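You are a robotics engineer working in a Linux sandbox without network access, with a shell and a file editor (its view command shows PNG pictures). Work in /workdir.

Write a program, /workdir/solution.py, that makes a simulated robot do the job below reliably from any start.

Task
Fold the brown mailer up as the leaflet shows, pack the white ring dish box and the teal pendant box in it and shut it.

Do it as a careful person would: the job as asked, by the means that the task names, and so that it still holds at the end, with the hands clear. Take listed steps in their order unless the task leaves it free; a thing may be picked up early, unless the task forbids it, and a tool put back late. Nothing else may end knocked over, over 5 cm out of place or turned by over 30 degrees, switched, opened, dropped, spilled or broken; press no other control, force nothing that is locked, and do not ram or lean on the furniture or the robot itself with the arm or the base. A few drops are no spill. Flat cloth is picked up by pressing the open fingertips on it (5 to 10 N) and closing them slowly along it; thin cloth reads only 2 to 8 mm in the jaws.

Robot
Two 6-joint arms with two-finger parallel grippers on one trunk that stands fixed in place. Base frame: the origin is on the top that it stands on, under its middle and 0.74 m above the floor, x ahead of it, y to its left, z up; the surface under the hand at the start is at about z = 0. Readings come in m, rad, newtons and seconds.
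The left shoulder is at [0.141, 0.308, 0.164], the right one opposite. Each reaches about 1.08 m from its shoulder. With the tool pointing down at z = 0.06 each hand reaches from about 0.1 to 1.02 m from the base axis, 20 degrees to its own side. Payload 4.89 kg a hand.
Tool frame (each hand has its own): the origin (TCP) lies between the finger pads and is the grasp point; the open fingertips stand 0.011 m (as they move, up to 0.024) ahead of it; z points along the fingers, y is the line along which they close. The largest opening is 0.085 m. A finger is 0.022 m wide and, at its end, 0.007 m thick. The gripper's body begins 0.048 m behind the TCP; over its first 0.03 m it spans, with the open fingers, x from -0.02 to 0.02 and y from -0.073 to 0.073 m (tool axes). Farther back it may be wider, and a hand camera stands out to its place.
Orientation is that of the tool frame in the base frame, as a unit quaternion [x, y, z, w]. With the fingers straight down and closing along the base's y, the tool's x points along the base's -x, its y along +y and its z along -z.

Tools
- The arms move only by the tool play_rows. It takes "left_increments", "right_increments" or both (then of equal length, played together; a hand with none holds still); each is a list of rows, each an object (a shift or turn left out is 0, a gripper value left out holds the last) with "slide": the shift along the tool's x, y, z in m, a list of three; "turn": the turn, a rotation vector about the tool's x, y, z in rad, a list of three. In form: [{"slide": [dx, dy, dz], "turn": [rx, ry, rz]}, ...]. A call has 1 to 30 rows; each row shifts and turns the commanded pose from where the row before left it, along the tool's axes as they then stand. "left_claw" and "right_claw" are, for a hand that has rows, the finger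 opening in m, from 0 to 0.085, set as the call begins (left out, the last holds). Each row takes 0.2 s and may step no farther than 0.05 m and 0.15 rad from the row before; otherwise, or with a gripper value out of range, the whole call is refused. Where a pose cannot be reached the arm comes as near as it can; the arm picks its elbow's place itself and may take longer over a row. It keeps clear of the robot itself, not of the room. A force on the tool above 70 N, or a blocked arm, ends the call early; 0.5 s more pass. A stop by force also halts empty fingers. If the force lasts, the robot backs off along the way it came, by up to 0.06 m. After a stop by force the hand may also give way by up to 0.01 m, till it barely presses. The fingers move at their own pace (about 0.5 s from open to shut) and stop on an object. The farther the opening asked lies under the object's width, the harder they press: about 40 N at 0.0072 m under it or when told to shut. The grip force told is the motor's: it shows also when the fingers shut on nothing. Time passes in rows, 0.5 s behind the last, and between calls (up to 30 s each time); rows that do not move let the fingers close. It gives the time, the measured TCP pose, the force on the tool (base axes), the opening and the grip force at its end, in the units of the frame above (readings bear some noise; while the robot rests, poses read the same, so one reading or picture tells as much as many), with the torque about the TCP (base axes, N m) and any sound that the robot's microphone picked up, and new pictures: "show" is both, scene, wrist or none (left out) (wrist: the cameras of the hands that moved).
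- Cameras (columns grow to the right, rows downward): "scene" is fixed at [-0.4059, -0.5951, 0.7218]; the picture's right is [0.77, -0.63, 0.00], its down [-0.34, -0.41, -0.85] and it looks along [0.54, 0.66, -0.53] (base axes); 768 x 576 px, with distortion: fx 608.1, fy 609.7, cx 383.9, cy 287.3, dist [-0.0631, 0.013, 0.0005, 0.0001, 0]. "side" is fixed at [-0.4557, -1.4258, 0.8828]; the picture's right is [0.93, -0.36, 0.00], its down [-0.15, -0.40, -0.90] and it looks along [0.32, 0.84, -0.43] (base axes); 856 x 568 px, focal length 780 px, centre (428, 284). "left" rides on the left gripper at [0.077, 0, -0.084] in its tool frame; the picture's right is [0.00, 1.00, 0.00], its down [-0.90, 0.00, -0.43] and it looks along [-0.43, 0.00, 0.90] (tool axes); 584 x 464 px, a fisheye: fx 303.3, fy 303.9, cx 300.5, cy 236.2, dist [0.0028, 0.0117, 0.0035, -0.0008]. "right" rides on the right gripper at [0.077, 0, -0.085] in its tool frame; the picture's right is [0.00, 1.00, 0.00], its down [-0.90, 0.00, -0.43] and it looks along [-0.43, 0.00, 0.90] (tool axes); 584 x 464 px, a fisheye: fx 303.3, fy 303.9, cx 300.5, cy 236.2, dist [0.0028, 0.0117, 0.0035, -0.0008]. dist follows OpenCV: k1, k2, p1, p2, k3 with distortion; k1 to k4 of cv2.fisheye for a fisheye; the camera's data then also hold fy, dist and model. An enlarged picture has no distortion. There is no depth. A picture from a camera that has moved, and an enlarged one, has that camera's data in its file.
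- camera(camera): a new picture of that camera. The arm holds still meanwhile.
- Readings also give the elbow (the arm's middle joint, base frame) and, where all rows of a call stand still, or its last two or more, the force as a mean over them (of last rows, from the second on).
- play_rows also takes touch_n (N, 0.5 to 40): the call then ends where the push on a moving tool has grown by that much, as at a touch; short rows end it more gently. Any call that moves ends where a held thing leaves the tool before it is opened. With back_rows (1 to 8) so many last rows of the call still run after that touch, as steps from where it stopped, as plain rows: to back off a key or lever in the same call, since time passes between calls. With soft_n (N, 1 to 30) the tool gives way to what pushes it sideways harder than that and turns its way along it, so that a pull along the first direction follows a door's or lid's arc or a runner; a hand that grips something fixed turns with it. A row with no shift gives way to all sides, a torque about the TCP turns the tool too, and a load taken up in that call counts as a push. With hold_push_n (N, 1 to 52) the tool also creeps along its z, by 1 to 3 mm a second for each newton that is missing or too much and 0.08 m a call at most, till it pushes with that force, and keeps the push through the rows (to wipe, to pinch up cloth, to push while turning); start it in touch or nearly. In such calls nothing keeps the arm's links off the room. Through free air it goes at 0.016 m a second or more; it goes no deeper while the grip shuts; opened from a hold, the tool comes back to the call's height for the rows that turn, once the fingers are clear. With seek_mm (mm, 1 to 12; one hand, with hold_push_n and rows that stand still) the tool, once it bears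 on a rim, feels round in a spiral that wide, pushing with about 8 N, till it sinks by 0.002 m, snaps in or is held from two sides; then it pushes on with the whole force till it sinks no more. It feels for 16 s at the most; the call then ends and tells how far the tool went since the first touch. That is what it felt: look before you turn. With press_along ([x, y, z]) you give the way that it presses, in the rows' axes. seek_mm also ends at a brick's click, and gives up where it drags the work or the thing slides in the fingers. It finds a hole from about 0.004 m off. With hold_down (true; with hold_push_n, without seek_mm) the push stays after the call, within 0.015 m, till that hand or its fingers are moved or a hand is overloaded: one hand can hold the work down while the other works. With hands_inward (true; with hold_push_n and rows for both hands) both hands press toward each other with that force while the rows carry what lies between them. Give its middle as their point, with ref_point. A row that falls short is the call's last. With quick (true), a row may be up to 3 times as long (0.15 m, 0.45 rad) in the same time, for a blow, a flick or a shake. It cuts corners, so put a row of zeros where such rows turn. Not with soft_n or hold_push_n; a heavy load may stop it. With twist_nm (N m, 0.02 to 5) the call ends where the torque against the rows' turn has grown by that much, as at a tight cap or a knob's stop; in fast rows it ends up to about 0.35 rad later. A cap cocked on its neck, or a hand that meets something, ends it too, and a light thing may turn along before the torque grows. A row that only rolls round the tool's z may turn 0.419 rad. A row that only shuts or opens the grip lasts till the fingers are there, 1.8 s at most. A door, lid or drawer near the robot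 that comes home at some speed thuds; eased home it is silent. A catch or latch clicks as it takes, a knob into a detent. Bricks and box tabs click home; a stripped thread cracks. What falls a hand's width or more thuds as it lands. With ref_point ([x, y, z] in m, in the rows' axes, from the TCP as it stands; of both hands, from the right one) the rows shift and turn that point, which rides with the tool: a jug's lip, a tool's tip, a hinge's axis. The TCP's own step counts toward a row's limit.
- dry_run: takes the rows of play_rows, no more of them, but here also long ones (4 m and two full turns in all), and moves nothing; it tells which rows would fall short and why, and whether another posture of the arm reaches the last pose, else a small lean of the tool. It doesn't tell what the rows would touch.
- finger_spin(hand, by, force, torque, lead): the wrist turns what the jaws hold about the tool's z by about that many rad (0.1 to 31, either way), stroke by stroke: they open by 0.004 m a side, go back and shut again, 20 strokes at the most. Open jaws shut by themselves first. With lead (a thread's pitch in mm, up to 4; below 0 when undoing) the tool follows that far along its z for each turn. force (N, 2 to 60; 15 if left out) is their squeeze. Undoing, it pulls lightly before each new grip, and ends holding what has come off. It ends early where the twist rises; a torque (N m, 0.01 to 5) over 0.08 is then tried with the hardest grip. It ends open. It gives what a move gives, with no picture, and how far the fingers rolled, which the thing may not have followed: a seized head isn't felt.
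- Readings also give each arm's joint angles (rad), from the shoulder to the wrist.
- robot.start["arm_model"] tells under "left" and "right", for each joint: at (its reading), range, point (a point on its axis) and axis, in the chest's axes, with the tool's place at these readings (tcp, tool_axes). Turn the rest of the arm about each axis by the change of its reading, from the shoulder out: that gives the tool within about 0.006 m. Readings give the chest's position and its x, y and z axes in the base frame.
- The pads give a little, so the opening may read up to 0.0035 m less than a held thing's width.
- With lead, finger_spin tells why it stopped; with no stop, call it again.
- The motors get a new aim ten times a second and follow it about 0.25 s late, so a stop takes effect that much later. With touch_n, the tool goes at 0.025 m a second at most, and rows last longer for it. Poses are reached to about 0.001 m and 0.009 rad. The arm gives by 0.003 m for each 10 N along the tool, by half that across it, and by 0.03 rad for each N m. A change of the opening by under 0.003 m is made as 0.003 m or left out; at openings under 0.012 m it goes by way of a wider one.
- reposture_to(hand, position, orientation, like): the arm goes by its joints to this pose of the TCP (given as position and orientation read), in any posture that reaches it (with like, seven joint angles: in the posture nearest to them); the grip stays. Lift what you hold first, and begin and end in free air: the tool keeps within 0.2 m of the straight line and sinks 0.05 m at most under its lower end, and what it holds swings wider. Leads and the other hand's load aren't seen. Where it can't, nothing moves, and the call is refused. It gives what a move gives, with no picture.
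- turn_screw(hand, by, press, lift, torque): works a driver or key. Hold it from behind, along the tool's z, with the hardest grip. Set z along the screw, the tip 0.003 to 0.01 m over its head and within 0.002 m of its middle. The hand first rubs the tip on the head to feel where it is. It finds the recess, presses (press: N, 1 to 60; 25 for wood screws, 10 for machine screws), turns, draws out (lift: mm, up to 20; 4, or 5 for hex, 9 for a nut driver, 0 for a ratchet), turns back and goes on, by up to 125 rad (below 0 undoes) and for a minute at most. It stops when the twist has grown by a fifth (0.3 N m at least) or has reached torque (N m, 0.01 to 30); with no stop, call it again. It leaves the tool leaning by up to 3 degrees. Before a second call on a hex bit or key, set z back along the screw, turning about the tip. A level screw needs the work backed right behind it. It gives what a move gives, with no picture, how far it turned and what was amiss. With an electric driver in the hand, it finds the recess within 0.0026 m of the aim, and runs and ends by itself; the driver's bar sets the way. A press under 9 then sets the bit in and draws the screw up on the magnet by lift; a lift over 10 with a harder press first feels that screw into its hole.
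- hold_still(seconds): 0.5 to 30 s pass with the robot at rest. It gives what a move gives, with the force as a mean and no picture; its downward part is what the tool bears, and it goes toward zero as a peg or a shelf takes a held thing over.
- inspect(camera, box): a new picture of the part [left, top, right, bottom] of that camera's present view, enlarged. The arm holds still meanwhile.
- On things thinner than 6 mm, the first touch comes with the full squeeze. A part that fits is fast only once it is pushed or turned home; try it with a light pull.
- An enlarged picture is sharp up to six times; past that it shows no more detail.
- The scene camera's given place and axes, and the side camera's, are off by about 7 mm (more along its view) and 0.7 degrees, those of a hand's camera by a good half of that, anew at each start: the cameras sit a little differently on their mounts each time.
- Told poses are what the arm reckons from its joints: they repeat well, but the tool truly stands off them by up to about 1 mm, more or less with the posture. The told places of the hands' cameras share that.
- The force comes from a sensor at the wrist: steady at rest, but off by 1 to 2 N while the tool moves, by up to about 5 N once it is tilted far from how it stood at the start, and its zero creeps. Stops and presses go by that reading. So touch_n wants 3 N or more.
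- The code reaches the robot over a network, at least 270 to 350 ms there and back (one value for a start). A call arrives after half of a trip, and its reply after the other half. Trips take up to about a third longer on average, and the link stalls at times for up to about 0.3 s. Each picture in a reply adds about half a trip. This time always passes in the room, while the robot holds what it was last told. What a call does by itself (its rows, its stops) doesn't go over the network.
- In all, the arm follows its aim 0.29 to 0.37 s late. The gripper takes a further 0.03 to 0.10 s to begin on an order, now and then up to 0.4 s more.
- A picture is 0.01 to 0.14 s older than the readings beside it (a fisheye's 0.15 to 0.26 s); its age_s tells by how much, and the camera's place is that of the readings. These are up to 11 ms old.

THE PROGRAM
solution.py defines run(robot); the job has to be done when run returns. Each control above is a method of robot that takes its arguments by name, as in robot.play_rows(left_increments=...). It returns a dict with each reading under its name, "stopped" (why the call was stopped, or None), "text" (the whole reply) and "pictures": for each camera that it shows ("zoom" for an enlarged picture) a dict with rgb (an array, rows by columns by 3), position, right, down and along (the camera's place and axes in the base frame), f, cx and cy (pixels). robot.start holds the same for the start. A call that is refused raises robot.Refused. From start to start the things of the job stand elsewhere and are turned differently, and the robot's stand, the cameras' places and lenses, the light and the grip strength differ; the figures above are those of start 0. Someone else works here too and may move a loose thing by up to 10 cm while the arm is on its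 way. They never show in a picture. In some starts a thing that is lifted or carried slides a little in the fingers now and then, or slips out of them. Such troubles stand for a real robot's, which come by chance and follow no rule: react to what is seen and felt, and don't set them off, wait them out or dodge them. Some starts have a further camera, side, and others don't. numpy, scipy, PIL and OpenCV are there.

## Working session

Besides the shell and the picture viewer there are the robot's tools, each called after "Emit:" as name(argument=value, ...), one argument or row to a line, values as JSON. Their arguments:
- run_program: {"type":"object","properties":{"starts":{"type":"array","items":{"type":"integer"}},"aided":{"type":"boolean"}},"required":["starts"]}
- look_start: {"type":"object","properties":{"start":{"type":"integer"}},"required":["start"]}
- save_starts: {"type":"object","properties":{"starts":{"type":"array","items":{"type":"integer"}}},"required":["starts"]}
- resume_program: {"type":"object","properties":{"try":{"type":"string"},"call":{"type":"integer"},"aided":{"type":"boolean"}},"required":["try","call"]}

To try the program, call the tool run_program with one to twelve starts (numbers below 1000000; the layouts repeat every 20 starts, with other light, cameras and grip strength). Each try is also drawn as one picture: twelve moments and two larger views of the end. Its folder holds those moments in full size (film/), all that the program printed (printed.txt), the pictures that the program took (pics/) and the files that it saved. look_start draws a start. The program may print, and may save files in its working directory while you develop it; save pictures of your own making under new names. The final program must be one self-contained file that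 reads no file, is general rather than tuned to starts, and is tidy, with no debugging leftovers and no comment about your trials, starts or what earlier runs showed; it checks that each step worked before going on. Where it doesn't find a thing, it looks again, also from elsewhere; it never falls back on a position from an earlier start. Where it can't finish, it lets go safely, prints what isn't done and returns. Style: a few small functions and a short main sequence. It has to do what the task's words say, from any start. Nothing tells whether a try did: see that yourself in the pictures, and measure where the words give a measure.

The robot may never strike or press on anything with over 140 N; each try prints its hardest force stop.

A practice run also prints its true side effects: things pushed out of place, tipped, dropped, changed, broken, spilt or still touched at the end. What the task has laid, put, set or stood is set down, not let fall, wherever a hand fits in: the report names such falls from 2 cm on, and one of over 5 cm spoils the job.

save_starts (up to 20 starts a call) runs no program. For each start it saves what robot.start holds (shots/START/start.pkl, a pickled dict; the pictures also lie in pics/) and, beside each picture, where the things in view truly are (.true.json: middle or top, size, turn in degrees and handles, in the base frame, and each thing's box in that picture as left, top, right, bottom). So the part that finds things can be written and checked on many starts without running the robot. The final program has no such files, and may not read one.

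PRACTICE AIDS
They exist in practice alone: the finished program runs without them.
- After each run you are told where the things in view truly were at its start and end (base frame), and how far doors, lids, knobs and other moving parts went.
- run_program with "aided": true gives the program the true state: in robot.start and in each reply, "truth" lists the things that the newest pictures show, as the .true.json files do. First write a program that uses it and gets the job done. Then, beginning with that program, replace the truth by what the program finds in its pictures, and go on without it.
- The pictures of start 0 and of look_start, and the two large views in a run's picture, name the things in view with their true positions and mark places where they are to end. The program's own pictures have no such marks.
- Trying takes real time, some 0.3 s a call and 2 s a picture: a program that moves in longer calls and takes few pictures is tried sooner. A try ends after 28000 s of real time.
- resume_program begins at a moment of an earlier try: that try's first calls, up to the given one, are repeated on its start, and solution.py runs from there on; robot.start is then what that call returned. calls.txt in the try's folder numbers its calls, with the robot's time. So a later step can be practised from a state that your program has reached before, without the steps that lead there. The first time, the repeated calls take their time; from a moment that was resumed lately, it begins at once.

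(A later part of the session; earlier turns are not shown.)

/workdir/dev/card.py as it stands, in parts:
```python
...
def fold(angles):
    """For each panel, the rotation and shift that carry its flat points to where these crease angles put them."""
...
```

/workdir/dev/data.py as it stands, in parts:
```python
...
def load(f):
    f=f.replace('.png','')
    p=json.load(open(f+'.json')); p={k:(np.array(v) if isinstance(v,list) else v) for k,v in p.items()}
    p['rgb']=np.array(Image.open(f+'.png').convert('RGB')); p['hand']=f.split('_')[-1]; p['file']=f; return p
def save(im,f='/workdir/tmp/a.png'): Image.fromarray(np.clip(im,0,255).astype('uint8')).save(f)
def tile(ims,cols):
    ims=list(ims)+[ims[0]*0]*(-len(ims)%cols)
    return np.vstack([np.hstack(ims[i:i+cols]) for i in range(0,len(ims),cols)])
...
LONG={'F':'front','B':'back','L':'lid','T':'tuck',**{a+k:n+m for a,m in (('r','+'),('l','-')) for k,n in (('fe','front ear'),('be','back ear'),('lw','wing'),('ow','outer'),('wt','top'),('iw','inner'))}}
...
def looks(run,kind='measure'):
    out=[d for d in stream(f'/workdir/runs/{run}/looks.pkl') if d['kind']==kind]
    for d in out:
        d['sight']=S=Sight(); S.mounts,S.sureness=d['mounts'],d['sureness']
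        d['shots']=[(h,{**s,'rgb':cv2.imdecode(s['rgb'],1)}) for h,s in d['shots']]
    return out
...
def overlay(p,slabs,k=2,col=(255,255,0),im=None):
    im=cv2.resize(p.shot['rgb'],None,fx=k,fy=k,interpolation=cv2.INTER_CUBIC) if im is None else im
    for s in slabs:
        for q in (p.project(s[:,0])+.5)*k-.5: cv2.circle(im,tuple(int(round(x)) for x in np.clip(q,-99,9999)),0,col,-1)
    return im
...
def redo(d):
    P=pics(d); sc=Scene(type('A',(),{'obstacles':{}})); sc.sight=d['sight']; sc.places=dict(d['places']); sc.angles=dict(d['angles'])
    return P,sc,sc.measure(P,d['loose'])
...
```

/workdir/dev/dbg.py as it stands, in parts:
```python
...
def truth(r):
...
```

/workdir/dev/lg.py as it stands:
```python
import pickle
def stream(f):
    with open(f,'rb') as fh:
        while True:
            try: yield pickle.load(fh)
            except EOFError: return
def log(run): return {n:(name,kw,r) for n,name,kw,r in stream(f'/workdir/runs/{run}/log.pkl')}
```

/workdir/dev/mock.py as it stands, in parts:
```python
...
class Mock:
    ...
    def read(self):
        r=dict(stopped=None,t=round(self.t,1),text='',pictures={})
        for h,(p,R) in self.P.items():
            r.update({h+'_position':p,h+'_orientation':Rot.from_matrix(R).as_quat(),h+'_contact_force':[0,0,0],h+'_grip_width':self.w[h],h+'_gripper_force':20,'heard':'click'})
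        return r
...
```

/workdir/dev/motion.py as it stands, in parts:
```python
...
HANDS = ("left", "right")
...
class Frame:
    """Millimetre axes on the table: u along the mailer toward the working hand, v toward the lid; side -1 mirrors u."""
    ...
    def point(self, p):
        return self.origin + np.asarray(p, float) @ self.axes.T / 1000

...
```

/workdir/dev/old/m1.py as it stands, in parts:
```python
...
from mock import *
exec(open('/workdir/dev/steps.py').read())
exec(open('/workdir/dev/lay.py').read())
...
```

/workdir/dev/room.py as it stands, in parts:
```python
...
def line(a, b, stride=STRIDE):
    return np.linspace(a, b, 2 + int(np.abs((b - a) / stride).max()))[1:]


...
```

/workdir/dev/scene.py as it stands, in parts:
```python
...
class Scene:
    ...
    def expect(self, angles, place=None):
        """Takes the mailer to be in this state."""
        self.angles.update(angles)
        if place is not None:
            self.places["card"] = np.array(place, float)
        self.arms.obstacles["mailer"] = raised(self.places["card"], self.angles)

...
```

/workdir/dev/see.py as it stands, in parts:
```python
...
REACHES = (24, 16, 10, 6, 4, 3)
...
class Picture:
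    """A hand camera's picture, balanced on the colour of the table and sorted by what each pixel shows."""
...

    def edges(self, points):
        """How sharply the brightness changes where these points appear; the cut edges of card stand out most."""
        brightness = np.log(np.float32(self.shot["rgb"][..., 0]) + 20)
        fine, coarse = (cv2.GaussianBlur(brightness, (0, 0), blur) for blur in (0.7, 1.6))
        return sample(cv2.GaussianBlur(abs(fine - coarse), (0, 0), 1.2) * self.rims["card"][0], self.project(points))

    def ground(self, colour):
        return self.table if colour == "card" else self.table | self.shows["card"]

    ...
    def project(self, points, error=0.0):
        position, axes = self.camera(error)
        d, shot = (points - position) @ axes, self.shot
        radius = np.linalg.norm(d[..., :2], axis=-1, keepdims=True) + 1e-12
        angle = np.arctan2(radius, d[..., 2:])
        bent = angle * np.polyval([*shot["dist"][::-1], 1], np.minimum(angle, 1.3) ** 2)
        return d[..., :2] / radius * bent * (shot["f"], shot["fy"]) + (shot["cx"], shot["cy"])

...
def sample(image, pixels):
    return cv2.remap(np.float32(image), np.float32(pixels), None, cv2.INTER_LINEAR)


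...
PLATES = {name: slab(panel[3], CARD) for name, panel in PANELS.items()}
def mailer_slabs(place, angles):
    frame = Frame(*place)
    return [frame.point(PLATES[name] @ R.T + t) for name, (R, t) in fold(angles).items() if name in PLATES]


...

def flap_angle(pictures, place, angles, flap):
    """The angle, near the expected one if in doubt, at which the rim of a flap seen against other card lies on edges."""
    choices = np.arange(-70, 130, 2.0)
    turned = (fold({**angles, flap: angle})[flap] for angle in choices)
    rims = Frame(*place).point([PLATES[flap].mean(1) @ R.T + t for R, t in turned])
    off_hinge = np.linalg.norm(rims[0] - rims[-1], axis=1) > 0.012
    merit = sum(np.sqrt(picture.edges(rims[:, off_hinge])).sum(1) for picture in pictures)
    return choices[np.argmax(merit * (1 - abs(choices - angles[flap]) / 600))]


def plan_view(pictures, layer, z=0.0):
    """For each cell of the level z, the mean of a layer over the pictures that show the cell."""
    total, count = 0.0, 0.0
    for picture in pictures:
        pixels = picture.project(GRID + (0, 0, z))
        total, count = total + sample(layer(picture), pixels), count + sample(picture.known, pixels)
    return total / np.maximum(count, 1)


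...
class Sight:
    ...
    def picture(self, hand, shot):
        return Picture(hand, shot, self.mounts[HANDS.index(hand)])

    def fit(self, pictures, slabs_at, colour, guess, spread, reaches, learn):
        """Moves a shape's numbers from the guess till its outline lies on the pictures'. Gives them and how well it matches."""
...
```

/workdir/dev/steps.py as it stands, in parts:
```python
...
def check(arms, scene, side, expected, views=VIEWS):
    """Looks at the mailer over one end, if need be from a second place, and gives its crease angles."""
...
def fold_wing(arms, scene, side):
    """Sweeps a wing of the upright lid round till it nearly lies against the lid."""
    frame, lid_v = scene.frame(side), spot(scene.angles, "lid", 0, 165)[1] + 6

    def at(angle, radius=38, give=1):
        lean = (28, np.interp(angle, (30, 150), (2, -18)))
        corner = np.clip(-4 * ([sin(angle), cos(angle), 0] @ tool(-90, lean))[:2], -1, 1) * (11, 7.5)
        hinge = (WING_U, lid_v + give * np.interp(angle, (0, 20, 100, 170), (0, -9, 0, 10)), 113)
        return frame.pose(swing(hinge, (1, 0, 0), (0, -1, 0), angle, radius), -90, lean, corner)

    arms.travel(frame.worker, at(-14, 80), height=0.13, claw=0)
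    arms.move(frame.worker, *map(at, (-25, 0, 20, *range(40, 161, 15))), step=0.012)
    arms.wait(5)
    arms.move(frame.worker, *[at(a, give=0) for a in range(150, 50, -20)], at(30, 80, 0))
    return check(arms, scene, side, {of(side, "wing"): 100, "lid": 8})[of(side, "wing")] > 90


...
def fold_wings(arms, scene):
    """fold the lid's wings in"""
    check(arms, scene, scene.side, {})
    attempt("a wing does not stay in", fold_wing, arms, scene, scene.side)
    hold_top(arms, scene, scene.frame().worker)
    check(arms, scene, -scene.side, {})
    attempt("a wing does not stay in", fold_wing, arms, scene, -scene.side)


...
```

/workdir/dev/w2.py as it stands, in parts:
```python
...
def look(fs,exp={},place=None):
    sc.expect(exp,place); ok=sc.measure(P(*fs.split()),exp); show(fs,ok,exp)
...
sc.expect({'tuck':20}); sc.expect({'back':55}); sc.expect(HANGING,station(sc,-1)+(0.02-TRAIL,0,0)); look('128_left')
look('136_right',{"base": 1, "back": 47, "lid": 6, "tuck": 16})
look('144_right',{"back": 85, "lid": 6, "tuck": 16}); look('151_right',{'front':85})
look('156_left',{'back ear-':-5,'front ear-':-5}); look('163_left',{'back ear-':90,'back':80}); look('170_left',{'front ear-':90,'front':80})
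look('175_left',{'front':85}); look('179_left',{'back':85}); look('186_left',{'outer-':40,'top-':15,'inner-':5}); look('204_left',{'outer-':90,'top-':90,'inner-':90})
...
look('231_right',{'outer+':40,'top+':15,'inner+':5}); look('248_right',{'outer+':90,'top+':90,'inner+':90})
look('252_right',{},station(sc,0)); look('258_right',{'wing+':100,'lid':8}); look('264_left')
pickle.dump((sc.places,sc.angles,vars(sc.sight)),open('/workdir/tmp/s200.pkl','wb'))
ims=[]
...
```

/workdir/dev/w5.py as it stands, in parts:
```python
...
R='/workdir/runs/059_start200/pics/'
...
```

```bash
cd /workdir/dev && cat > w6.py <<'E'
from data import *
INV={v:k for k,v in LONG.items()}
runs=sorted(os.path.basename(r) for p in ('046','049','050','051') for r in glob.glob(f'/workdir/runs/{p}_*'))[int(sys.argv[1])::2]
out=[]
for run in runs:
    L=log(run)
    for d in looks(run):
        w=d['where'].split(':')[0]
        if w=='fold_side':
            f=[n for n in d['loose'] if 'back ear' in n][0]; T={}
            for k in sorted(L):
                if k<=d['n']: T.update(truth(L[k][2]))
            P,sc,ok=redo(d)
            if ok: out.append(dict(run=run,n=d['n'],shots=d['shots'],mounts=sc.sight.mounts,place=sc.places['card'],angles=sc.angles,flap=f,true=T.get(INV[f],np.nan),fresh=INV[f] in d['T']))
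pickle.dump(out,open(f'/workdir/tmp/bears{sys.argv[1]}.pkl','wb'))
E
export OMP_NUM_THREADS=1; (python w6.py 0 & python w6.py 1; wait); cat > w7.py <<'E'
from data import *
D=pickle.load(open('../tmp/bears0.pkl','rb'))+pickle.load(open('../tmp/bears1.pkl','rb'))
trials=np.arange(-70,130,2.0); out=[]; ims=[]
for d in D:
    (p,)=[Picture(h,s,d['mounts'][HANDS.index(h)]) for h,s in d['shots']]; f=d['flap']
    rim=PLATES[f].mean(1); rim=rim[(abs(rim[:,1])>96)&(abs(rim[:,0])>91)]
    rims=Frame(*d['place']).point([rim@R.T+t for R,t in (fold({**d['angles'],f:a})[f] for a in trials)])
    br=np.log(np.float32(p.shot['rgb'][...,0])+20)
    M=np.sqrt(np.maximum(cv2.cornerMinEigenVal(cv2.GaussianBlur(br,(0,0),.7),5),0))*p.rims['card'][0]
    m=np.sqrt(np.median(sample(M,p.project(rims)),1))*(1-abs(trials+5)/600)
    out.append(f"{d['run'][-3:]}{f[-1]}:{d['true']:.0f}/{d['angles'][f]:.0f}/{trials[m.argmax()]:.0f}")
    if len(ims)<4 and (d['run'][-3:] in('100','120')): ims.append(overlay(p,[rims[m.argmax()][:,None]])[100:700,200:1000])
print(' '.join(out)); save(tile(ims,2))
E
python w7.py
```

```text
t61-:-6/-6/-8 t61+:-6/-6/-8 t63-:-1/0/-2 t63+:-1/-2/-2 t66-:-1/0/-4 t66+:-1/-2/-2 t68+:-7/-6/-6 t68-:-6/-6/-6 t71-:-7/-4/-6 t71+:-6/-6/-8 t73+:-8/-8/-8 t73-:-8/-8/-8 t85-:-8/-2/-6 t85+:-7/-6/-6 t88+:-7/-6/-8 t88-:-7/-6/-6 t93+:-8/-8/-8 t93-:-7/-6/-6 t98-:-7/-2/-6 t98+:-7/-4/-6 100-:-7/-8/-10 100+:-7/-6/-10 104-:-8/-2/-6 104+:-7/-6/-6 109-:-1/0/-2 109+:-1/0/0 112-:-7/-2/-4 112+:-7/0/-4 118-:-8/-2/-8 118+:-8/-2/-6 101-:-1/0/-4 101+:-0/0/-2 105-:-6/-6/-8 105+:-6/-6/-8 108+:-6/-4/-4 108-:-5/-4/-6 113+:-1/0/-2 113-:-1/0/0 115+:-6/-2/-4 115-:-6/-2/-2 120-:-7/-8/-10 120+:-6/-8/-10 t62-:-6/-4/-6 t62+:-6/-6/-6 t64-:-1/0/-2 t64+:-1/-2/-2 t67+:-6/-4/-4 t67-:-5/-4/-6 t69-:-7/-6/-8 t69+:-7/-6/-8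 t72-:-5/-2/-4 t72+:-5/-6/-8 t74-:-7/-6/-6 t74+:-7/-4/-4 t81-:-1/0/-4 t81+:-1/-2/-2 t86-:-6/-4/-8 t86+:-5/-6/-6 t90+:-6/-6/-8 t90-:-5/-6/-6 t96-:-6/-6/-8 t96+:-5/-6/-6 t99-:-1/0/-2 t99+:-1/0/0 102-:-6/-6/-12 102+:-6/-6/-8 107+:-7/-6/-8 107-:-7/-6/-8 110+:-7/-6/-8 110-:-6/-6/-6 116-:-1/0/-4 116+:-1/0/-2 119-:-8/-2/-6 119+:-7/-6/-8 103-:-1/0/-2 103+:-1/0/-2 106-:-1/-2/-2 106+:-1/-2/-2 111-:-5/-4/-8 111+:-5/-4/-6 114-:-6/0/-2 114+:-6/-6/-6 117+:-8/-8/-8 117-:-8/-8/-8 124-:-1/0/-2 124+:-1/-2/-2
```

View /workdir/tmp/a.png

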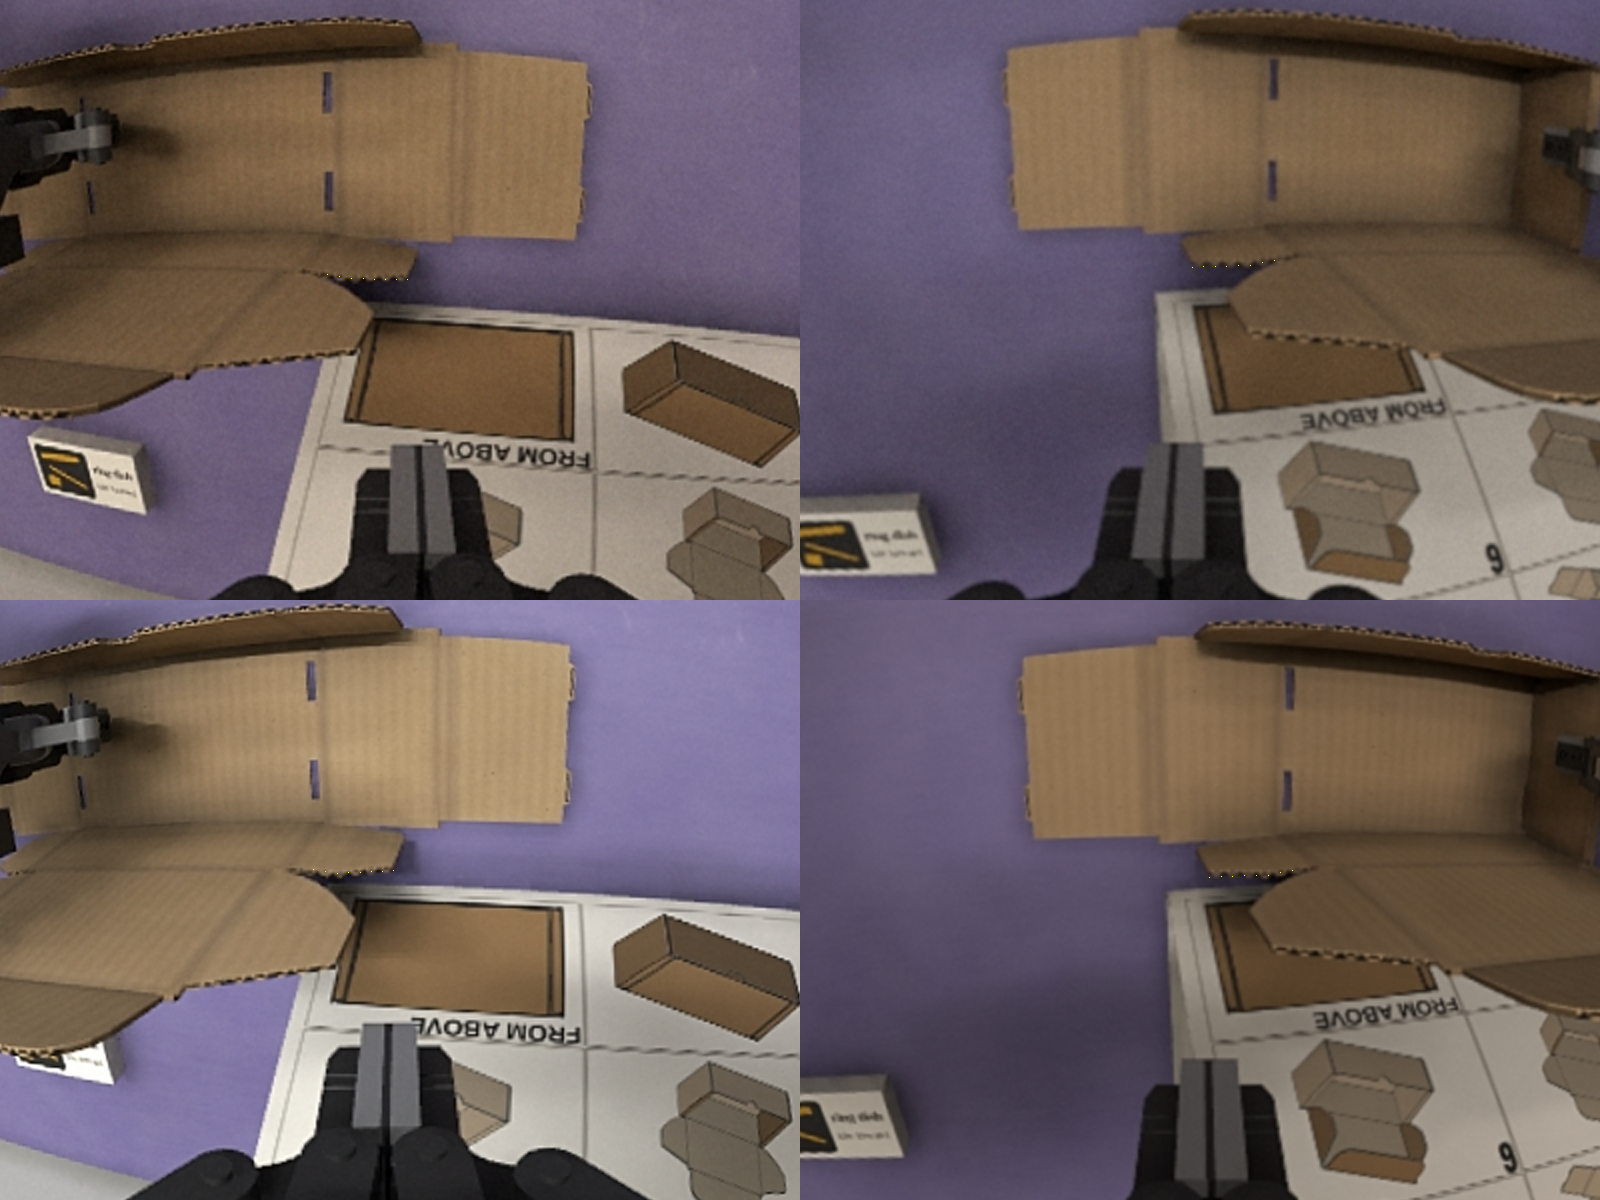

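```bash
cd /workdir/dev && python - <<'E'
s=open('w5.py').read()
a=s.index("trials=np.arange")
s=s[:a]+'''trials=np.arange(-70,130,2.0); res={}; rng=np.random.default_rng(0)
D=[d for d in D if d['run']!='046_start66']
for d in D:
  for deg in sys.argv[2:]:
    (h,s),=d['shots']; m=d['mounts'][HANDS.index(h)]
    if deg=='blur': s={**s,'rgb':np.clip(cv2.GaussianBlur(np.float32(s['rgb']),(0,0),.7)+rng.normal(0,3,s['rgb'].shape),0,255)}
    if deg=='off': m=m+np.r_[rng.normal(0,.001,3),rng.normal(0,.002,3)]
    p=Picture(h,s,m); f=d['flap']; pl=PLATES[f].mean(1)
    rims=Frame(*d['place']).point([pl@R.T+t for R,t in (fold({**d['angles'],f:a})[f] for a in trials)])
    free=np.linalg.norm(rims[0]-rims[-1],axis=1)>0.012; top=abs(pl[:,1])>abs(pl[:,1]).max()-19
    br=np.log(np.float32(p.shot['rgb'][...,0])+20); card=p.rims['card'][0]
    def M(blur,block): return sample(np.maximum(cv2.cornerMinEigenVal(cv2.GaussianBlur(br,(0,0),blur),block),0)**.25*card,p.project(rims))
    A,B=M(.7,5),M(.7,7)
    V=dict(now=np.sqrt(p.edges(rims[:,free])).sum(1),med5=np.median(A[:,top&free],1),med5all=np.median(A[:,top],1),p30all=np.percentile(A[:,top],30,axis=1),med7all=np.median(B[:,top],1),p30_7=np.percentile(B[:,top],30,axis=1))
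    for k,s in V.items():
        near_=abs(trials-d['true'])<=16
        res.setdefault((deg,f[:-1][-4:] if d['run'][:3]!='200' else d['run'],d['true']>45,k),[]).append((round(float(s[near_].max()/s[abs(trials-d['true'])>30].max()),2),round(trials[s.argmax()]-d['true']),d['run'][-3:],d['n']))
for k in sorted(res):
    r=sorted(res[k]); err=np.array([x[1] for x in r]); print(*k,'err',err.min(),int(np.median(err)),err.max(),'med',r[len(r)//2][0],'worst',*[x[0] for x in r[:3]])
'''
open('w8.py','w').write(s)
E
export OMP_NUM_THREADS=1; (python w8.py e plain off > ../tmp/o1.txt & python w8.py e blur > ../tmp/o2.txt; wait); cat ../tmp/o1.txt ../tmp/o2.txt | grep -v 200bad
```

```text
not ok [] 0 162
off  ear False med5 err -4 -1 6 med 2.11 worst 1.54 1.55 1.65
off  ear False med5all err -3 -1 6 med 1.75 worst 1.36 1.44 1.45
off  ear False med7all err -3 1 6 med 1.59 worst 1.3 1.32 1.34
off  ear False now err -3 1 16 med 1.62 worst 1.27 1.3 1.37
off  ear False p30_7 err -3 1 7 med 1.72 worst 1.24 1.34 1.37
off  ear False p30all err -3 1 7 med 1.81 worst 1.41 1.42 1.52
off  ear True med5 err -5 1 6 med 2.36 worst 1.38 1.51 1.58
off  ear True med5all err -5 1 7 med 1.99 worst 1.28 1.39 1.4
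off  ear True med7all err -7 0 8 med 1.84 worst 1.16 1.27 1.29
off  ear True now err -4 1 7 med 1.92 worst 1.16 1.26 1.31
off  ear True p30_7 err -6 0 8 med 1.94 worst 1.42 1.42 1.43
off  ear True p30all err -6 1 8 med 2.02 worst 1.35 1.37 1.46
off 200fix True med5 err 7 11 13 med 1.32 worst 1.13 1.15 1.32
off 200fix True med5all err -73 7 15 med 1.02 worst 0.82 0.89 1.02
off 200fix True med7all err -71 7 15 med 1.09 worst 0.97 0.98 1.09
off 200fix True now err 7 9 11 med 1.08 worst 1.0 1.03 1.08
off 200fix True p30_7 err -73 -69 11 med 0.88 worst 0.67 0.88 0.88
off 200fix True p30all err -73 -69 9 med 0.86 worst 0.64 0.76 0.86
off wing False med5 err -5 -1 4 med 2.94 worst 1.87 2.12 2.17
off wing False med5all err -5 -1 6 med 2.48 worst 1.66 1.95 1.97
off wing False med7all err -4 -1 6 med 2.34 worst 1.53 1.69 1.73
off wing False now err -4 0 5 med 1.58 worst 1.05 1.16 1.18
off wing False p30_7 err -4 1 7 med 2.41 worst 1.51 1.51 1.64
off wing False p30all err -4 1 6 med 2.37 worst 1.4 1.57 1.59
off wing True med5 err -5 1 17 med 2.57 worst 1.25 1.3 1.37
off wing True med5all err -6 1 17 med 2.21 worst 1.09 1.15 1.16
off wing True med7all err -7 1 17 med 2.11 worst 1.2 1.23 1.26
off wing True now err -69 1 13 med 1.28 worst 0.99 1.0 1.01
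off wing True p30_7 err -69 1 28 med 1.99 worst 0.92 0.99 1.01
off wing True p30all err -67 1 26 med 1.99 worst 0.94 0.96 1.0
plain  ear False med5 err -3 -1 1 med 2.16 worst 1.46 1.53 1.6
plain  ear False med5all err -3 -1 1 med 1.78 worst 1.38 1.48 1.48
plain  ear False med7all err -3 0 1 med 1.59 worst 1.3 1.34 1.36
plain  ear False now err -1 1 14 med 1.64 worst 1.32 1.36 1.41
plain  ear False p30_7 err -1 1 3 med 1.72 worst 1.31 1.32 1.4
plain  ear False p30all err -1 1 2 med 1.9 worst 1.34 1.35 1.45
plain  ear True med5 err -3 0 3 med 2.37 worst 1.62 1.68 1.68
plain  ear True med5all err -4 0 4 med 2.0 worst 1.35 1.39 1.46
plain  ear True med7all err -4 0 5 med 1.83 worst 1.26 1.33 1.34
plain  ear True now err -1 1 3 med 1.98 worst 1.28 1.29 1.33
plain  ear True p30_7 err -4 1 5 med 1.92 worst 1.31 1.35 1.37
plain  ear True p30all err -4 1 6 med 2.01 worst 1.39 1.42 1.42
plain 200fix True med5 err 9 11 11 med 1.25 worst 1.15 1.24 1.25
plain 200fix True med5all err -73 9 11 med 1.08 worst 0.82 0.9 1.08
plain 200fix True med7all err -73 11 13 med 1.16 worst 0.93 0.98 1.16
plain 200fix True now err -99 -73 9 med 1.0 worst 0.98 0.98 1.0
plain 200fix True p30_7 err -71 -71 13 med 0.98 worst 0.71 0.92 0.98
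plain 200fix True p30all err -71 -69 11 med 0.85 worst 0.74 0.84 0.85
plain wing False med5 err -1 0 1 med 2.99 worst 1.72 2.09 2.14
plain wing False med5all err -1 0 2 med 2.55 worst 1.48 1.8 1.86
plain wing False med7all err -1 0 2 med 2.29 worst 1.5 1.79 1.8
plain wing False now err -1 0 1 med 1.67 worst 1.19 1.29 1.29
plain wing False p30_7 err -1 1 3 med 2.49 worst 1.44 1.69 1.76
plain wing False p30all err -1 1 2 med 2.48 worst 1.51 1.74 1.79
plain wing True med5 err -2 1 16 med 2.44 worst 1.28 1.3 1.4
plain wing True med5all err -2 1 28 med 2.2 worst 0.98 1.23 1.26
plain wing True med7all err -2 2 18 med 2.1 worst 0.98 1.2 1.23
plain wing True now err -100 0 14 med 1.32 worst 0.99 1.04 1.05
plain wing True p30_7 err -62 1 30 med 1.94 worst 0.87 0.94 1.09
plain wing True p30all err -64 1 28 med 1.99 worst 0.84 0.94 1.01
not ok [] 0 162
blur  ear False med5 err -3 -1 1 med 1.72 worst 1.37 1.37 1.38
blur  ear False med5all err -3 -1 1 med 1.46 worst 1.17 1.21 1.21
blur  ear False med7all err -3 0 3 med 1.37 worst 1.14 1.15 1.2
blur  ear False now err -1 1 14 med 1.45 worst 1.19 1.23 1.25
blur  ear False p30_7 err -1 1 3 med 1.4 worst 1.18 1.18 1.22
blur  ear False p30all err -1 1 3 med 1.49 worst 1.17 1.2 1.23
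blur  ear True med5 err -3 0 4 med 1.86 worst 1.19 1.29 1.3
blur  ear True med5all err -3 0 4 med 1.59 worst 1.13 1.16 1.16
blur  ear True med7all err -4 0 5 med 1.49 worst 1.09 1.1 1.11
blur  ear True now err -3 1 3 med 1.7 worst 1.11 1.15 1.16
blur  ear True p30_7 err -5 0 5 med 1.57 worst 1.13 1.18 1.2
blur  ear True p30all err -4 1 4 med 1.61 worst 1.11 1.12 1.15
blur 200fix True med5 err 9 11 11 med 1.16 worst 1.07 1.08 1.16
blur 200fix True med5all err -75 -71 11 med 0.96 worst 0.89 0.91 0.96
blur 200fix True med7all err -71 9 13 med 1.07 worst 0.93 0.95 1.07
blur 200fix True now err 7 9 11 med 1.03 worst 1.01 1.01 1.03
blur 200fix True p30_7 err -71 -71 11 med 0.96 worst 0.76 0.88 0.96
blur 200fix True p30all err -81 -73 -69 med 0.94 worst 0.71 0.82 0.94
blur wing False med5 err -1 0 2 med 2.21 worst 1.38 1.54 1.61
blur wing False med5all err -1 0 2 med 1.87 worst 1.32 1.44 1.48
blur wing False med7all err -1 0 2 med 1.86 worst 1.39 1.44 1.47
blur wing False now err -1 0 1 med 1.51 worst 1.05 1.14 1.18
blur wing False p30_7 err -1 1 3 med 1.8 worst 1.25 1.33 1.41
blur wing False p30all err -1 1 2 med 1.75 worst 1.26 1.29 1.32
blur wing True med5 err -2 1 14 med 1.89 worst 1.09 1.11 1.16
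blur wing True med5all err -3 0 20 med 1.66 worst 0.89 1.01 1.09
blur wing True med7all err -4 2 18 med 1.65 worst 0.96 1.02 1.12
blur wing True now err -37 1 13 med 1.2 worst 0.99 1.01 1.01
blur wing True p30_7 err -73 1 30 med 1.53 worst 0.9 0.99 1.01
blur wing True p30all err -73 1 26 med 1.5 worst 0.85 0.98 1.0
```

```bash
cd /workdir/dev && mkdir -p good059 && cp motion.py card.py room.py see.py scene.py steps.py good059/ && python - <<'E'
def sub(f,a,b,n=1):
    s=open(f).read(); assert s.count(a)==n,(f,a,s.count(a)); open(f,'w').write(s.replace(a,b))
s=open('see.py').read()
a=s.index("    def edges(self"); b=s.index("    def ground(self")
s=s[:a]+'''    def flutes(self, points):
        """How much these points look like the fluted cut edge of card, and not like a face or a plain line."""
        brightness = cv2.GaussianBlur(np.log(np.float32(self.shot["rgb"][..., 0]) + 20), (0, 0), 0.7)
        return sample(abs(cv2.cornerMinEigenVal(brightness, 5)) ** 0.25 * self.rims["card"][0], self.project(points))

'''+s[b:]
a=s.index("def flap_angle"); b=s.index("def plan_view")
s=s[:a]+'''def flap_angle(pictures, place, angles, flap):
    """The angle, near the expected one if in doubt, at which the top edge of an upright flap shows its flutes."""
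    choices, rim = np.arange(-70, 130, 2.0), PLATES[flap].mean(1)
    u, v, _ = abs(rim).T
    top = rim[(u > u.min() + 6.1) & (v > v.max() - 19)]
    tops = Frame(*place).point([top @ R.T + t for R, t in (fold({**angles, flap: angle})[flap] for angle in choices)])
    merit = sum(np.median(picture.flutes(tops), axis=1) for picture in pictures)
    return choices[np.argmax(merit * (1 - abs(choices - angles[flap]) / 600))]


'''+s[b:]
open('see.py','w').write(s)
sub('steps.py','"lid": 6,','"lid": 1,',2)
sub('steps.py','"lid": 8}','"lid": 0}',2)
sub('steps.py','''    """fold the lid's wings in"""
    check(arms, scene, scene.side, {})
''','''    """fold the lid's wings in"""
    scene.expect({"base": 0, "front": 89, "back": 89})
    check(arms, scene, scene.side, {"lid": 0})
''')
s=open('w2.py').read().replace('"lid": 6','"lid": 1').replace("'lid':8","'lid':0").replace("look('252_right',{},","sc.expect({'base':0,'front':89,'back':89}); look('252_right',{'lid':0},").replace("s200.pkl","s200b.pkl")
open('w9.py','w').write(s)
E
head -12 m1.py; OMP_NUM_THREADS=1 python w9.py | cut -c1-150; grep -v "play_rows$\|camera$\|hold_still$" ../runs/059_start201/calls.txt | head
```

```text
"""Whole job without physics, with a scene that is always as expected."""
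import sys,time; sys.path.insert(0,'/workdir/dev')
from mock import *
for f in ('see','scene','steps'): exec(compile(open(f'/workdir/dev/{f}.py').read(),f,'exec'))
exec(open('/workdir/dev/old/lay.py').read().split('def layout')[0])
for k,v in {7:(-0.244,-0.068,100),10:(-0.208,-0.312,88),13:(-0.196,-0.164,96),8:(-0.2,-0.2,90),17:(-0.2,-0.2,90)}.items(): LAYS[k]['leaf']=v
EDGE={0:.576,1:.624,5:.68,7:-.434,10:-.385,12:.62,13:-.388,15:.628,19:.68}
_route,_grow=route,grow; CNT=[0]
def grow(*a): CNT[0]+=1; return _grow(*a)
def route(*a):
    import traceback
    CNT[0]=0; w=_route(*a)
[  -0.016    0.15  -120.   ] [  0.2    -0.117 -90.   ]
072_left 073_right True [  0.001   0.21  -82.1  ] {}
095_left True [  -0.014    0.151 -118.23 ] {'front': 47}
104_left 105_right True [  -0.014    0.151 -118.212] {}
[[-0.003  0.    -0.003 -0.011 -0.002  0.002]
 [ 0.002  0.003 -0.     0.004 -0.001 -0.001]]
128_left True [  0.193  -0.116 -90.229] {'tuck': 46, 'back': 27, 'base': 15, 'lid': 2}
136_right True [  0.195  -0.119 -90.118] {'tuck': 19, 'back': 47, 'base': 1, 'lid': 1}
144_right True [  0.195  -0.119 -90.105] {'tuck': 16, 'back': 86, 'base': 0, 'lid': 0}
151_right True [  0.196  -0.119 -89.803] {'front': 84, 'tuck': 16, 'back': 86, 'base': 0, 'lid': 0}
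156_left False [  0.196  -0.119 -89.803] {'tuck': 16, 'back': 86, 'base': 0, 'lid': 0, 'back ear-': -5, 'front ear-': -5}
163_left True [  0.198  -0.118 -89.966] {'tuck': 16, 'back': 77, 'base': -1, 'lid': 0, 'back ear-': 90}
170_left True [  0.198  -0.117 -89.849] {'front': 80, 'tuck': 16, 'back': 78, 'base': -1, 'lid': 0, 'front ear-': 90}
175_left True [  0.199  -0.118 -89.718] {'front': 83, 'tuck': 16, 'back': 78, 'base': -1, 'lid': 0}
179_left True [  0.199  -0.117 -89.644] {'tuck': 15, 'back': 88, 'base': -1, 'lid': 0}
186_left True [  0.199  -0.117 -89.485] {'tuck': 15, 'back': 88, 'base': -1, 'lid': 0, 'outer-': 36, 'top-': 14, 'inner-': 4}
204_left True [  0.199  -0.118 -89.274] {'tuck': 14, 'back': 89, 'base': -1, 'lid': -1, 'outer-': 91, 'top-': 90, 'inner-': 90}
211_right True [  0.2     0.116 -90.094] {'tuck': 13, 'back': 89, 'base': -1, 'lid': -1, 'back ear+': -12, 'front ear+': -2}
217_right True [  0.2     0.116 -89.726] {'tuck': 13, 'back': 89, 'base': -1, 'lid': -1, 'back ear+': 92}
224_right True [  0.199   0.116 -90.014] {'front': 88, 'tuck': 14, 'back': 89, 'base': 0, 'lid': -1, 'front ear+': 94}
231_right True [  0.199   0.117 -90.047] {'tuck': 14, 'back': 89, 'base': 0, 'lid': -1, 'outer+': 34, 'top+': 15, 'inner+': 6}
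248_right True [  0.199   0.116 -89.898] {'tuck': 14, 'back': 89, 'base': 0, 'lid': -1, 'outer+': 91, 'top+': 90, 'inner+': 90}
252_right True [  0.208  -0.001 -89.891] {'tuck': 13, 'back': 90, 'base': 0, 'lid': -2}
258_right True [  0.209  -0.002 -89.481] {'tuck': 13, 'back': 90, 'base': 0, 'lid': -3, 'wing+': 102}
264_left True [  0.21   -0.001 -89.72 ] {'tuck': 13, 'back': 90, 'base': 0, 'lid': -3}
270_left True [  0.215  -0.002 -91.401] {'tuck': 13, 'back': 90, 'base': 0, 'lid': -3, 'wing-': 110}
277_left True [  0.216  -0.001 -91.871] {'tuck': 13, 'back': 90, 'base': 0, 'lid': -2, 'wing-': 114}
283_left True [  0.216  -0.001 -92.479] {'tuck': 13, 'back': 90, 'base': 0, 'lid': -2, 'wing-': 112}
290_left True [  0.216  -0.001 -92.696] {'tuck': 13, 'back': 89, 'base': 0, 'lid': -1, 'wing-': 112}
296_left True [  0.217  -0.001 -92.954] {'tuck': 14, 'back': 89, 'base': 0, 'lid': -1, 'wing-': 110}
```

```bash
cd /workdir && sed -n 75,228p dev/motion.py; cat tmp/peek.py
```

```text
    s = 1 if hand == "left" else -1
    return np.array([x, s * y, z]), tool(s * heading)


def resting(hand):
    return mirrored(hand, 0.14, 0.83, 0.33, 180)


def shifted(pose, x=0.0, y=0.0, z=0.0):
    return pose[0] + [x, y, z], pose[1]


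class Frame:
    """Millimetre axes on the table: u along the mailer toward the working hand, v toward the lid; side -1 mirrors u."""

    def __init__(self, x, y, yaw, side=1):
        self.place, self.side = np.array([x, y, yaw], float), side
        self.holder, self.worker = HANDS[::side]
        self.origin = np.array([x, y, 0.0])
        self.axes = rot(z=yaw) @ np.diag([side, 1.0, 1.0])

    def point(self, p):
        return self.origin + np.asarray(p, float) @ self.axes.T / 1000

    def pose(self, p, heading, lean=(0, 0), corner=(0, 0), opening=0.0):
        """TCP pose that brings a spot of the fingertips (`corner`, tool x and y in mm) to p."""
        R = self.axes @ tool(heading, lean)
        tip = R @ [corner[0] / 1000, corner[1] / 1000, tip_ahead(opening)]
        return self.point(p) - tip, R @ np.diag([1.0, self.side, 1.0])

    def at(self, place):
        return Frame(*place, self.side)

    def glide(self, *places, steps=6):
        """Frames on the way through these places."""
        stops = np.array([self.place, *places])
        stops[:, 2] = np.unwrap(stops[:, 2], period=360)
        return [self.at(p) for a, b in zip(stops, stops[1:]) for p in np.linspace(a, b, steps + 1)[1:]]


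# Moving the arms

class Arms:
    """Turns lists of poses into rows and keeps track of what was commanded."""

    def __init__(self, robot):
        self.robot, self.last = robot, robot.start
        self.aim = {h: self.pose(h) for h in HANDS}
        self.obstacles, self.loads, self.clicks = {"fixed": POLE}, {}, 0

    def pose(self, hand):
        return np.array(self.last[hand + "_position"], float), Rot.from_quat(self.last[hand + "_orientation"]).as_matrix()

    def force(self, hand):
        return np.array(self.last[hand + "_contact_force"], float)

    def width(self, hand):
        return self.last[hand + "_grip_width"]

    def _steps(self, paths, step, turn):
        now = {h: self.aim[h] for h in paths}
        for i in range(max(map(len, paths.values()))):
            goal = {h: path[min(i, len(path) - 1)] for h, path in paths.items()}
            shift = {h: goal[h][0] - now[h][0] for h in paths}
            spin = {h: Rot.from_matrix(now[h][1].T @ goal[h][1]).as_rotvec() for h in paths}
            n = int(max(max(np.linalg.norm(shift[h]) / step, np.linalg.norm(spin[h]) / turn) for h in paths) - 1e-6) + 1
            for s in np.arange(1, n + 1) / n:
                yield {h: (now[h][0] + s * shift[h], now[h][1] @ Rot.from_rotvec(s * spin[h]).as_matrix()) for h in paths}
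            now = goal

    def _rows(self, hand, poses):
        for p, R in poses:
            (p0, R0), self.aim[hand] = self.aim[hand], (p, R)
            yield {"slide": (R0.T @ (p - p0)).tolist(), "turn": Rot.from_matrix(R0.T @ R).as_rotvec().tolist()}

    def _play(self, batch, options):
        """Plays one call. Gives what went amiss, if anything, and where the hands were meant to be."""
        rows = {h + "_increments": list(self._rows(h, [s[h] for s in batch])) for h in batch[0]}
        self.last, wanted = self.robot.play_rows(**rows, **options), dict(self.aim)
        self.clicks += self.last.get("heard", "").count("click")
        trouble = self.last["stopped"] or "".join(f"{k}: {v}" for k, v in self.last.items() if "out of reach" in k)
        self.aim.update({h: self.pose(h) for h in HANDS if self.last["stopped"] or f"{h} hand out of reach" in trouble})
        return trouble, wanted

    def go(self, paths, step=0.045, turn=0.145, **options):
        """Moves the hands together through their lists of poses.

        Goes on if card brushes off a pad, if a jolt stops an idle or creeping hand, or if a pose is only just missed."""
        steps, halts = list(self._steps(paths, step, turn)), 0
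        while steps:
            batch, steps = steps[:30], steps[30:]
            trouble, wanted = self._play(batch, options)
            if any(abs(1000 * self.width(h) - BOXES[colour][1]) > 4.5 for h, colour in self.loads.items()):
                self.loads = {}
                self.go({h: [self.aim[h] if h in paths else wanted[h]] for h in HANDS})
                raise Missed("a box is not in the fingers")
            if trouble:
                row, halts = int(re.search(r"row (\d+)|$", trouble)[1] or 30), halts + 1
                nearly = float(re.search(r"short by ([\d.]+) m|$", trouble)[1] or 1) < 0.015
                idle = any(f"({h} hand)" in trouble for h in HANDS if h not in paths)
                creeping = "force" in trouble and step <= CREEP
                if halts > 8 or not (nearly or idle or creeping or "left the tool" in trouble):
                    raise Failed(trouble)
                rest = batch[min(row, len(batch)) - 1 + nearly:] + steps
                steps = list(self._steps({h: [s.get(h, wanted[h]) for s in rest] for h in HANDS}, step, turn))

    def move(self, hand, *poses, claw=None, **options):
        self.go({hand: poses}, **options, **({} if claw is None else {hand + "_claw": float(claw)}))

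    def push(self, hand, direction, force):
        """Moves the hand on along a direction, or back, till it pushes with this force."""
        for _ in range(4):
            lack = force + self.force(hand) @ direction
            if abs(lack) > 0.1 * force:
                further = np.multiply(direction, np.clip(lack / 2600, -CREEP, CREEP))
                self.move(hand, shifted(self.aim[hand], *further), step=CREEP)

    def wait(self, seconds):
        self.last = self.robot.hold_still(seconds=seconds)

    def travel(self, hand, goal, *then, height=0.08, claw=None, instead=()):
        """Takes a hand through free air to the goal, or to one given instead, and on through further poses.

        A box is carried as low as may be."""
        opening = self.width(hand) if claw is None else claw
        other = arm_shape(OTHER[hand], self.aim[OTHER[hand]], self.width(OTHER[hand]))

        def gaps_at(pose):
            return gaps(arm_shape(hand, pose, opening, self.loads.get(hand)), other, *self.obstacles.values())

        ceilings = (height, 0.12, 0.5) if hand in self.loads else (0.5,)
        for ceiling, margin, end in product(ceilings, (0.02, 0.01, 0.003, -0.003), (goal, *instead)):
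            way = route(hand, self.aim[hand], end, (height, ceiling), margin, gaps_at)
            if way:
                self.move(hand, *way, *then, claw=claw)
                self.aim[hand] = self.pose(hand)[0], self.aim[hand][1]
                return
        raise Failed(f"there is no clear way for the {hand} hand")

    def rest(self, *hands):
        for hand in hands:
            self.travel(hand, resting(hand), height=0.11)

    def drag(self, hand, poses):
        """Drags card through these poses, once the other hand has made way: to its rest, or else to a nook by the trunk."""
        idle, nook = OTHER[hand], mirrored(OTHER[hand], -0.02, 0.17, 0.14, 60)
        room = np.min([gaps(arm_shape(idle, nook, 0), arm_shape(hand, pose, 0.05), self.obstacles["fixed"]) for pose in poses])
        self.travel(idle, resting(idle), height=0.11, instead=[nook] if room > 0.01 else [])
        self.move(hand, *poses, step=0.025, turn=0.1)

    def room(self, **hands):
        """The least clearance if hands stood at these poses and openings, and a hand left out at rest."""
        left, right = (arm_shape(h, *hands.get(h, (resting(h), 0))) for h in HANDS)
        return min(*gaps(left, right, self.obstacles["fixed"]), *gaps(right, left, self.obstacles["fixed"]))
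import numpy as np
def run(robot):
    r=robot.start
    for h in ("left","right"): print(h,np.round(r[h+"_position"],4),np.round(r[h+"_contact_force"]),r[h+"_grip_width"],r[h+"_gripper_force"])
    print(r["stopped"], r.get("heard"))
    T=list(r.get("truth") or [])
    for c in ("scene",):
        T+=robot.camera(camera=c).get("truth") or []
    d={t["name"].replace("brown mailer ",""):(t.get("now"),t.get("centre"),t.get("tilt")) for t in T}
    print({k:d.get(k) for k in ("brown mailer","back wall","tuck flap")})
```

```bash
cd /workdir/dev && python - <<'E'
s=open('w9.py').read()
s=s[:s.index("look('156_left'")]+'''
sc.expect({'back ear-':-5,'front ear-':-5}); p,=P('156_left'); A=dict(sc.angles)
at=lambda x: mailer_slabs(x[:3], dict(zip(A, x[3:])))
g=np.r_[sc.places['card'],list(A.values())]
x,score=sc.sight.fit([p],at,'card',g,np.r_[.01,.01,3,[8 if 'ear' in n else 1.5 for n in A]],REACHES,False)
print(list(A),g.round(3),x.round(3),score)
save(tile([overlay(p,at(g))[:800,:900],overlay(p,at(x))[:800,:900]],2))
'''
open('w10.py','w').write(s)
E
OMP_NUM_THREADS=1 python w10.py | tail -3
```

```text
144_right True [  0.195  -0.119 -90.105] {'tuck': 16, 'back': 86, 'base': 0, 'lid': 0}
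151_right True [  0.196  -0.119 -89.803] {'front': 84, 'tuck': 16, 'back': 86, 'base': 0, 'lid': 0}
['front', 'tuck', 'back', 'base', 'lid', 'back ear-', 'front ear-'] [  0.196  -0.119 -89.803  84.338  16.     86.452  -0.16    0.175  -5.     -5.   ] [  0.197  -0.117 -89.844  83.095  15.79   84.597  -0.977  -0.838 -14.138  -1.464] 0.7177742413433573
```

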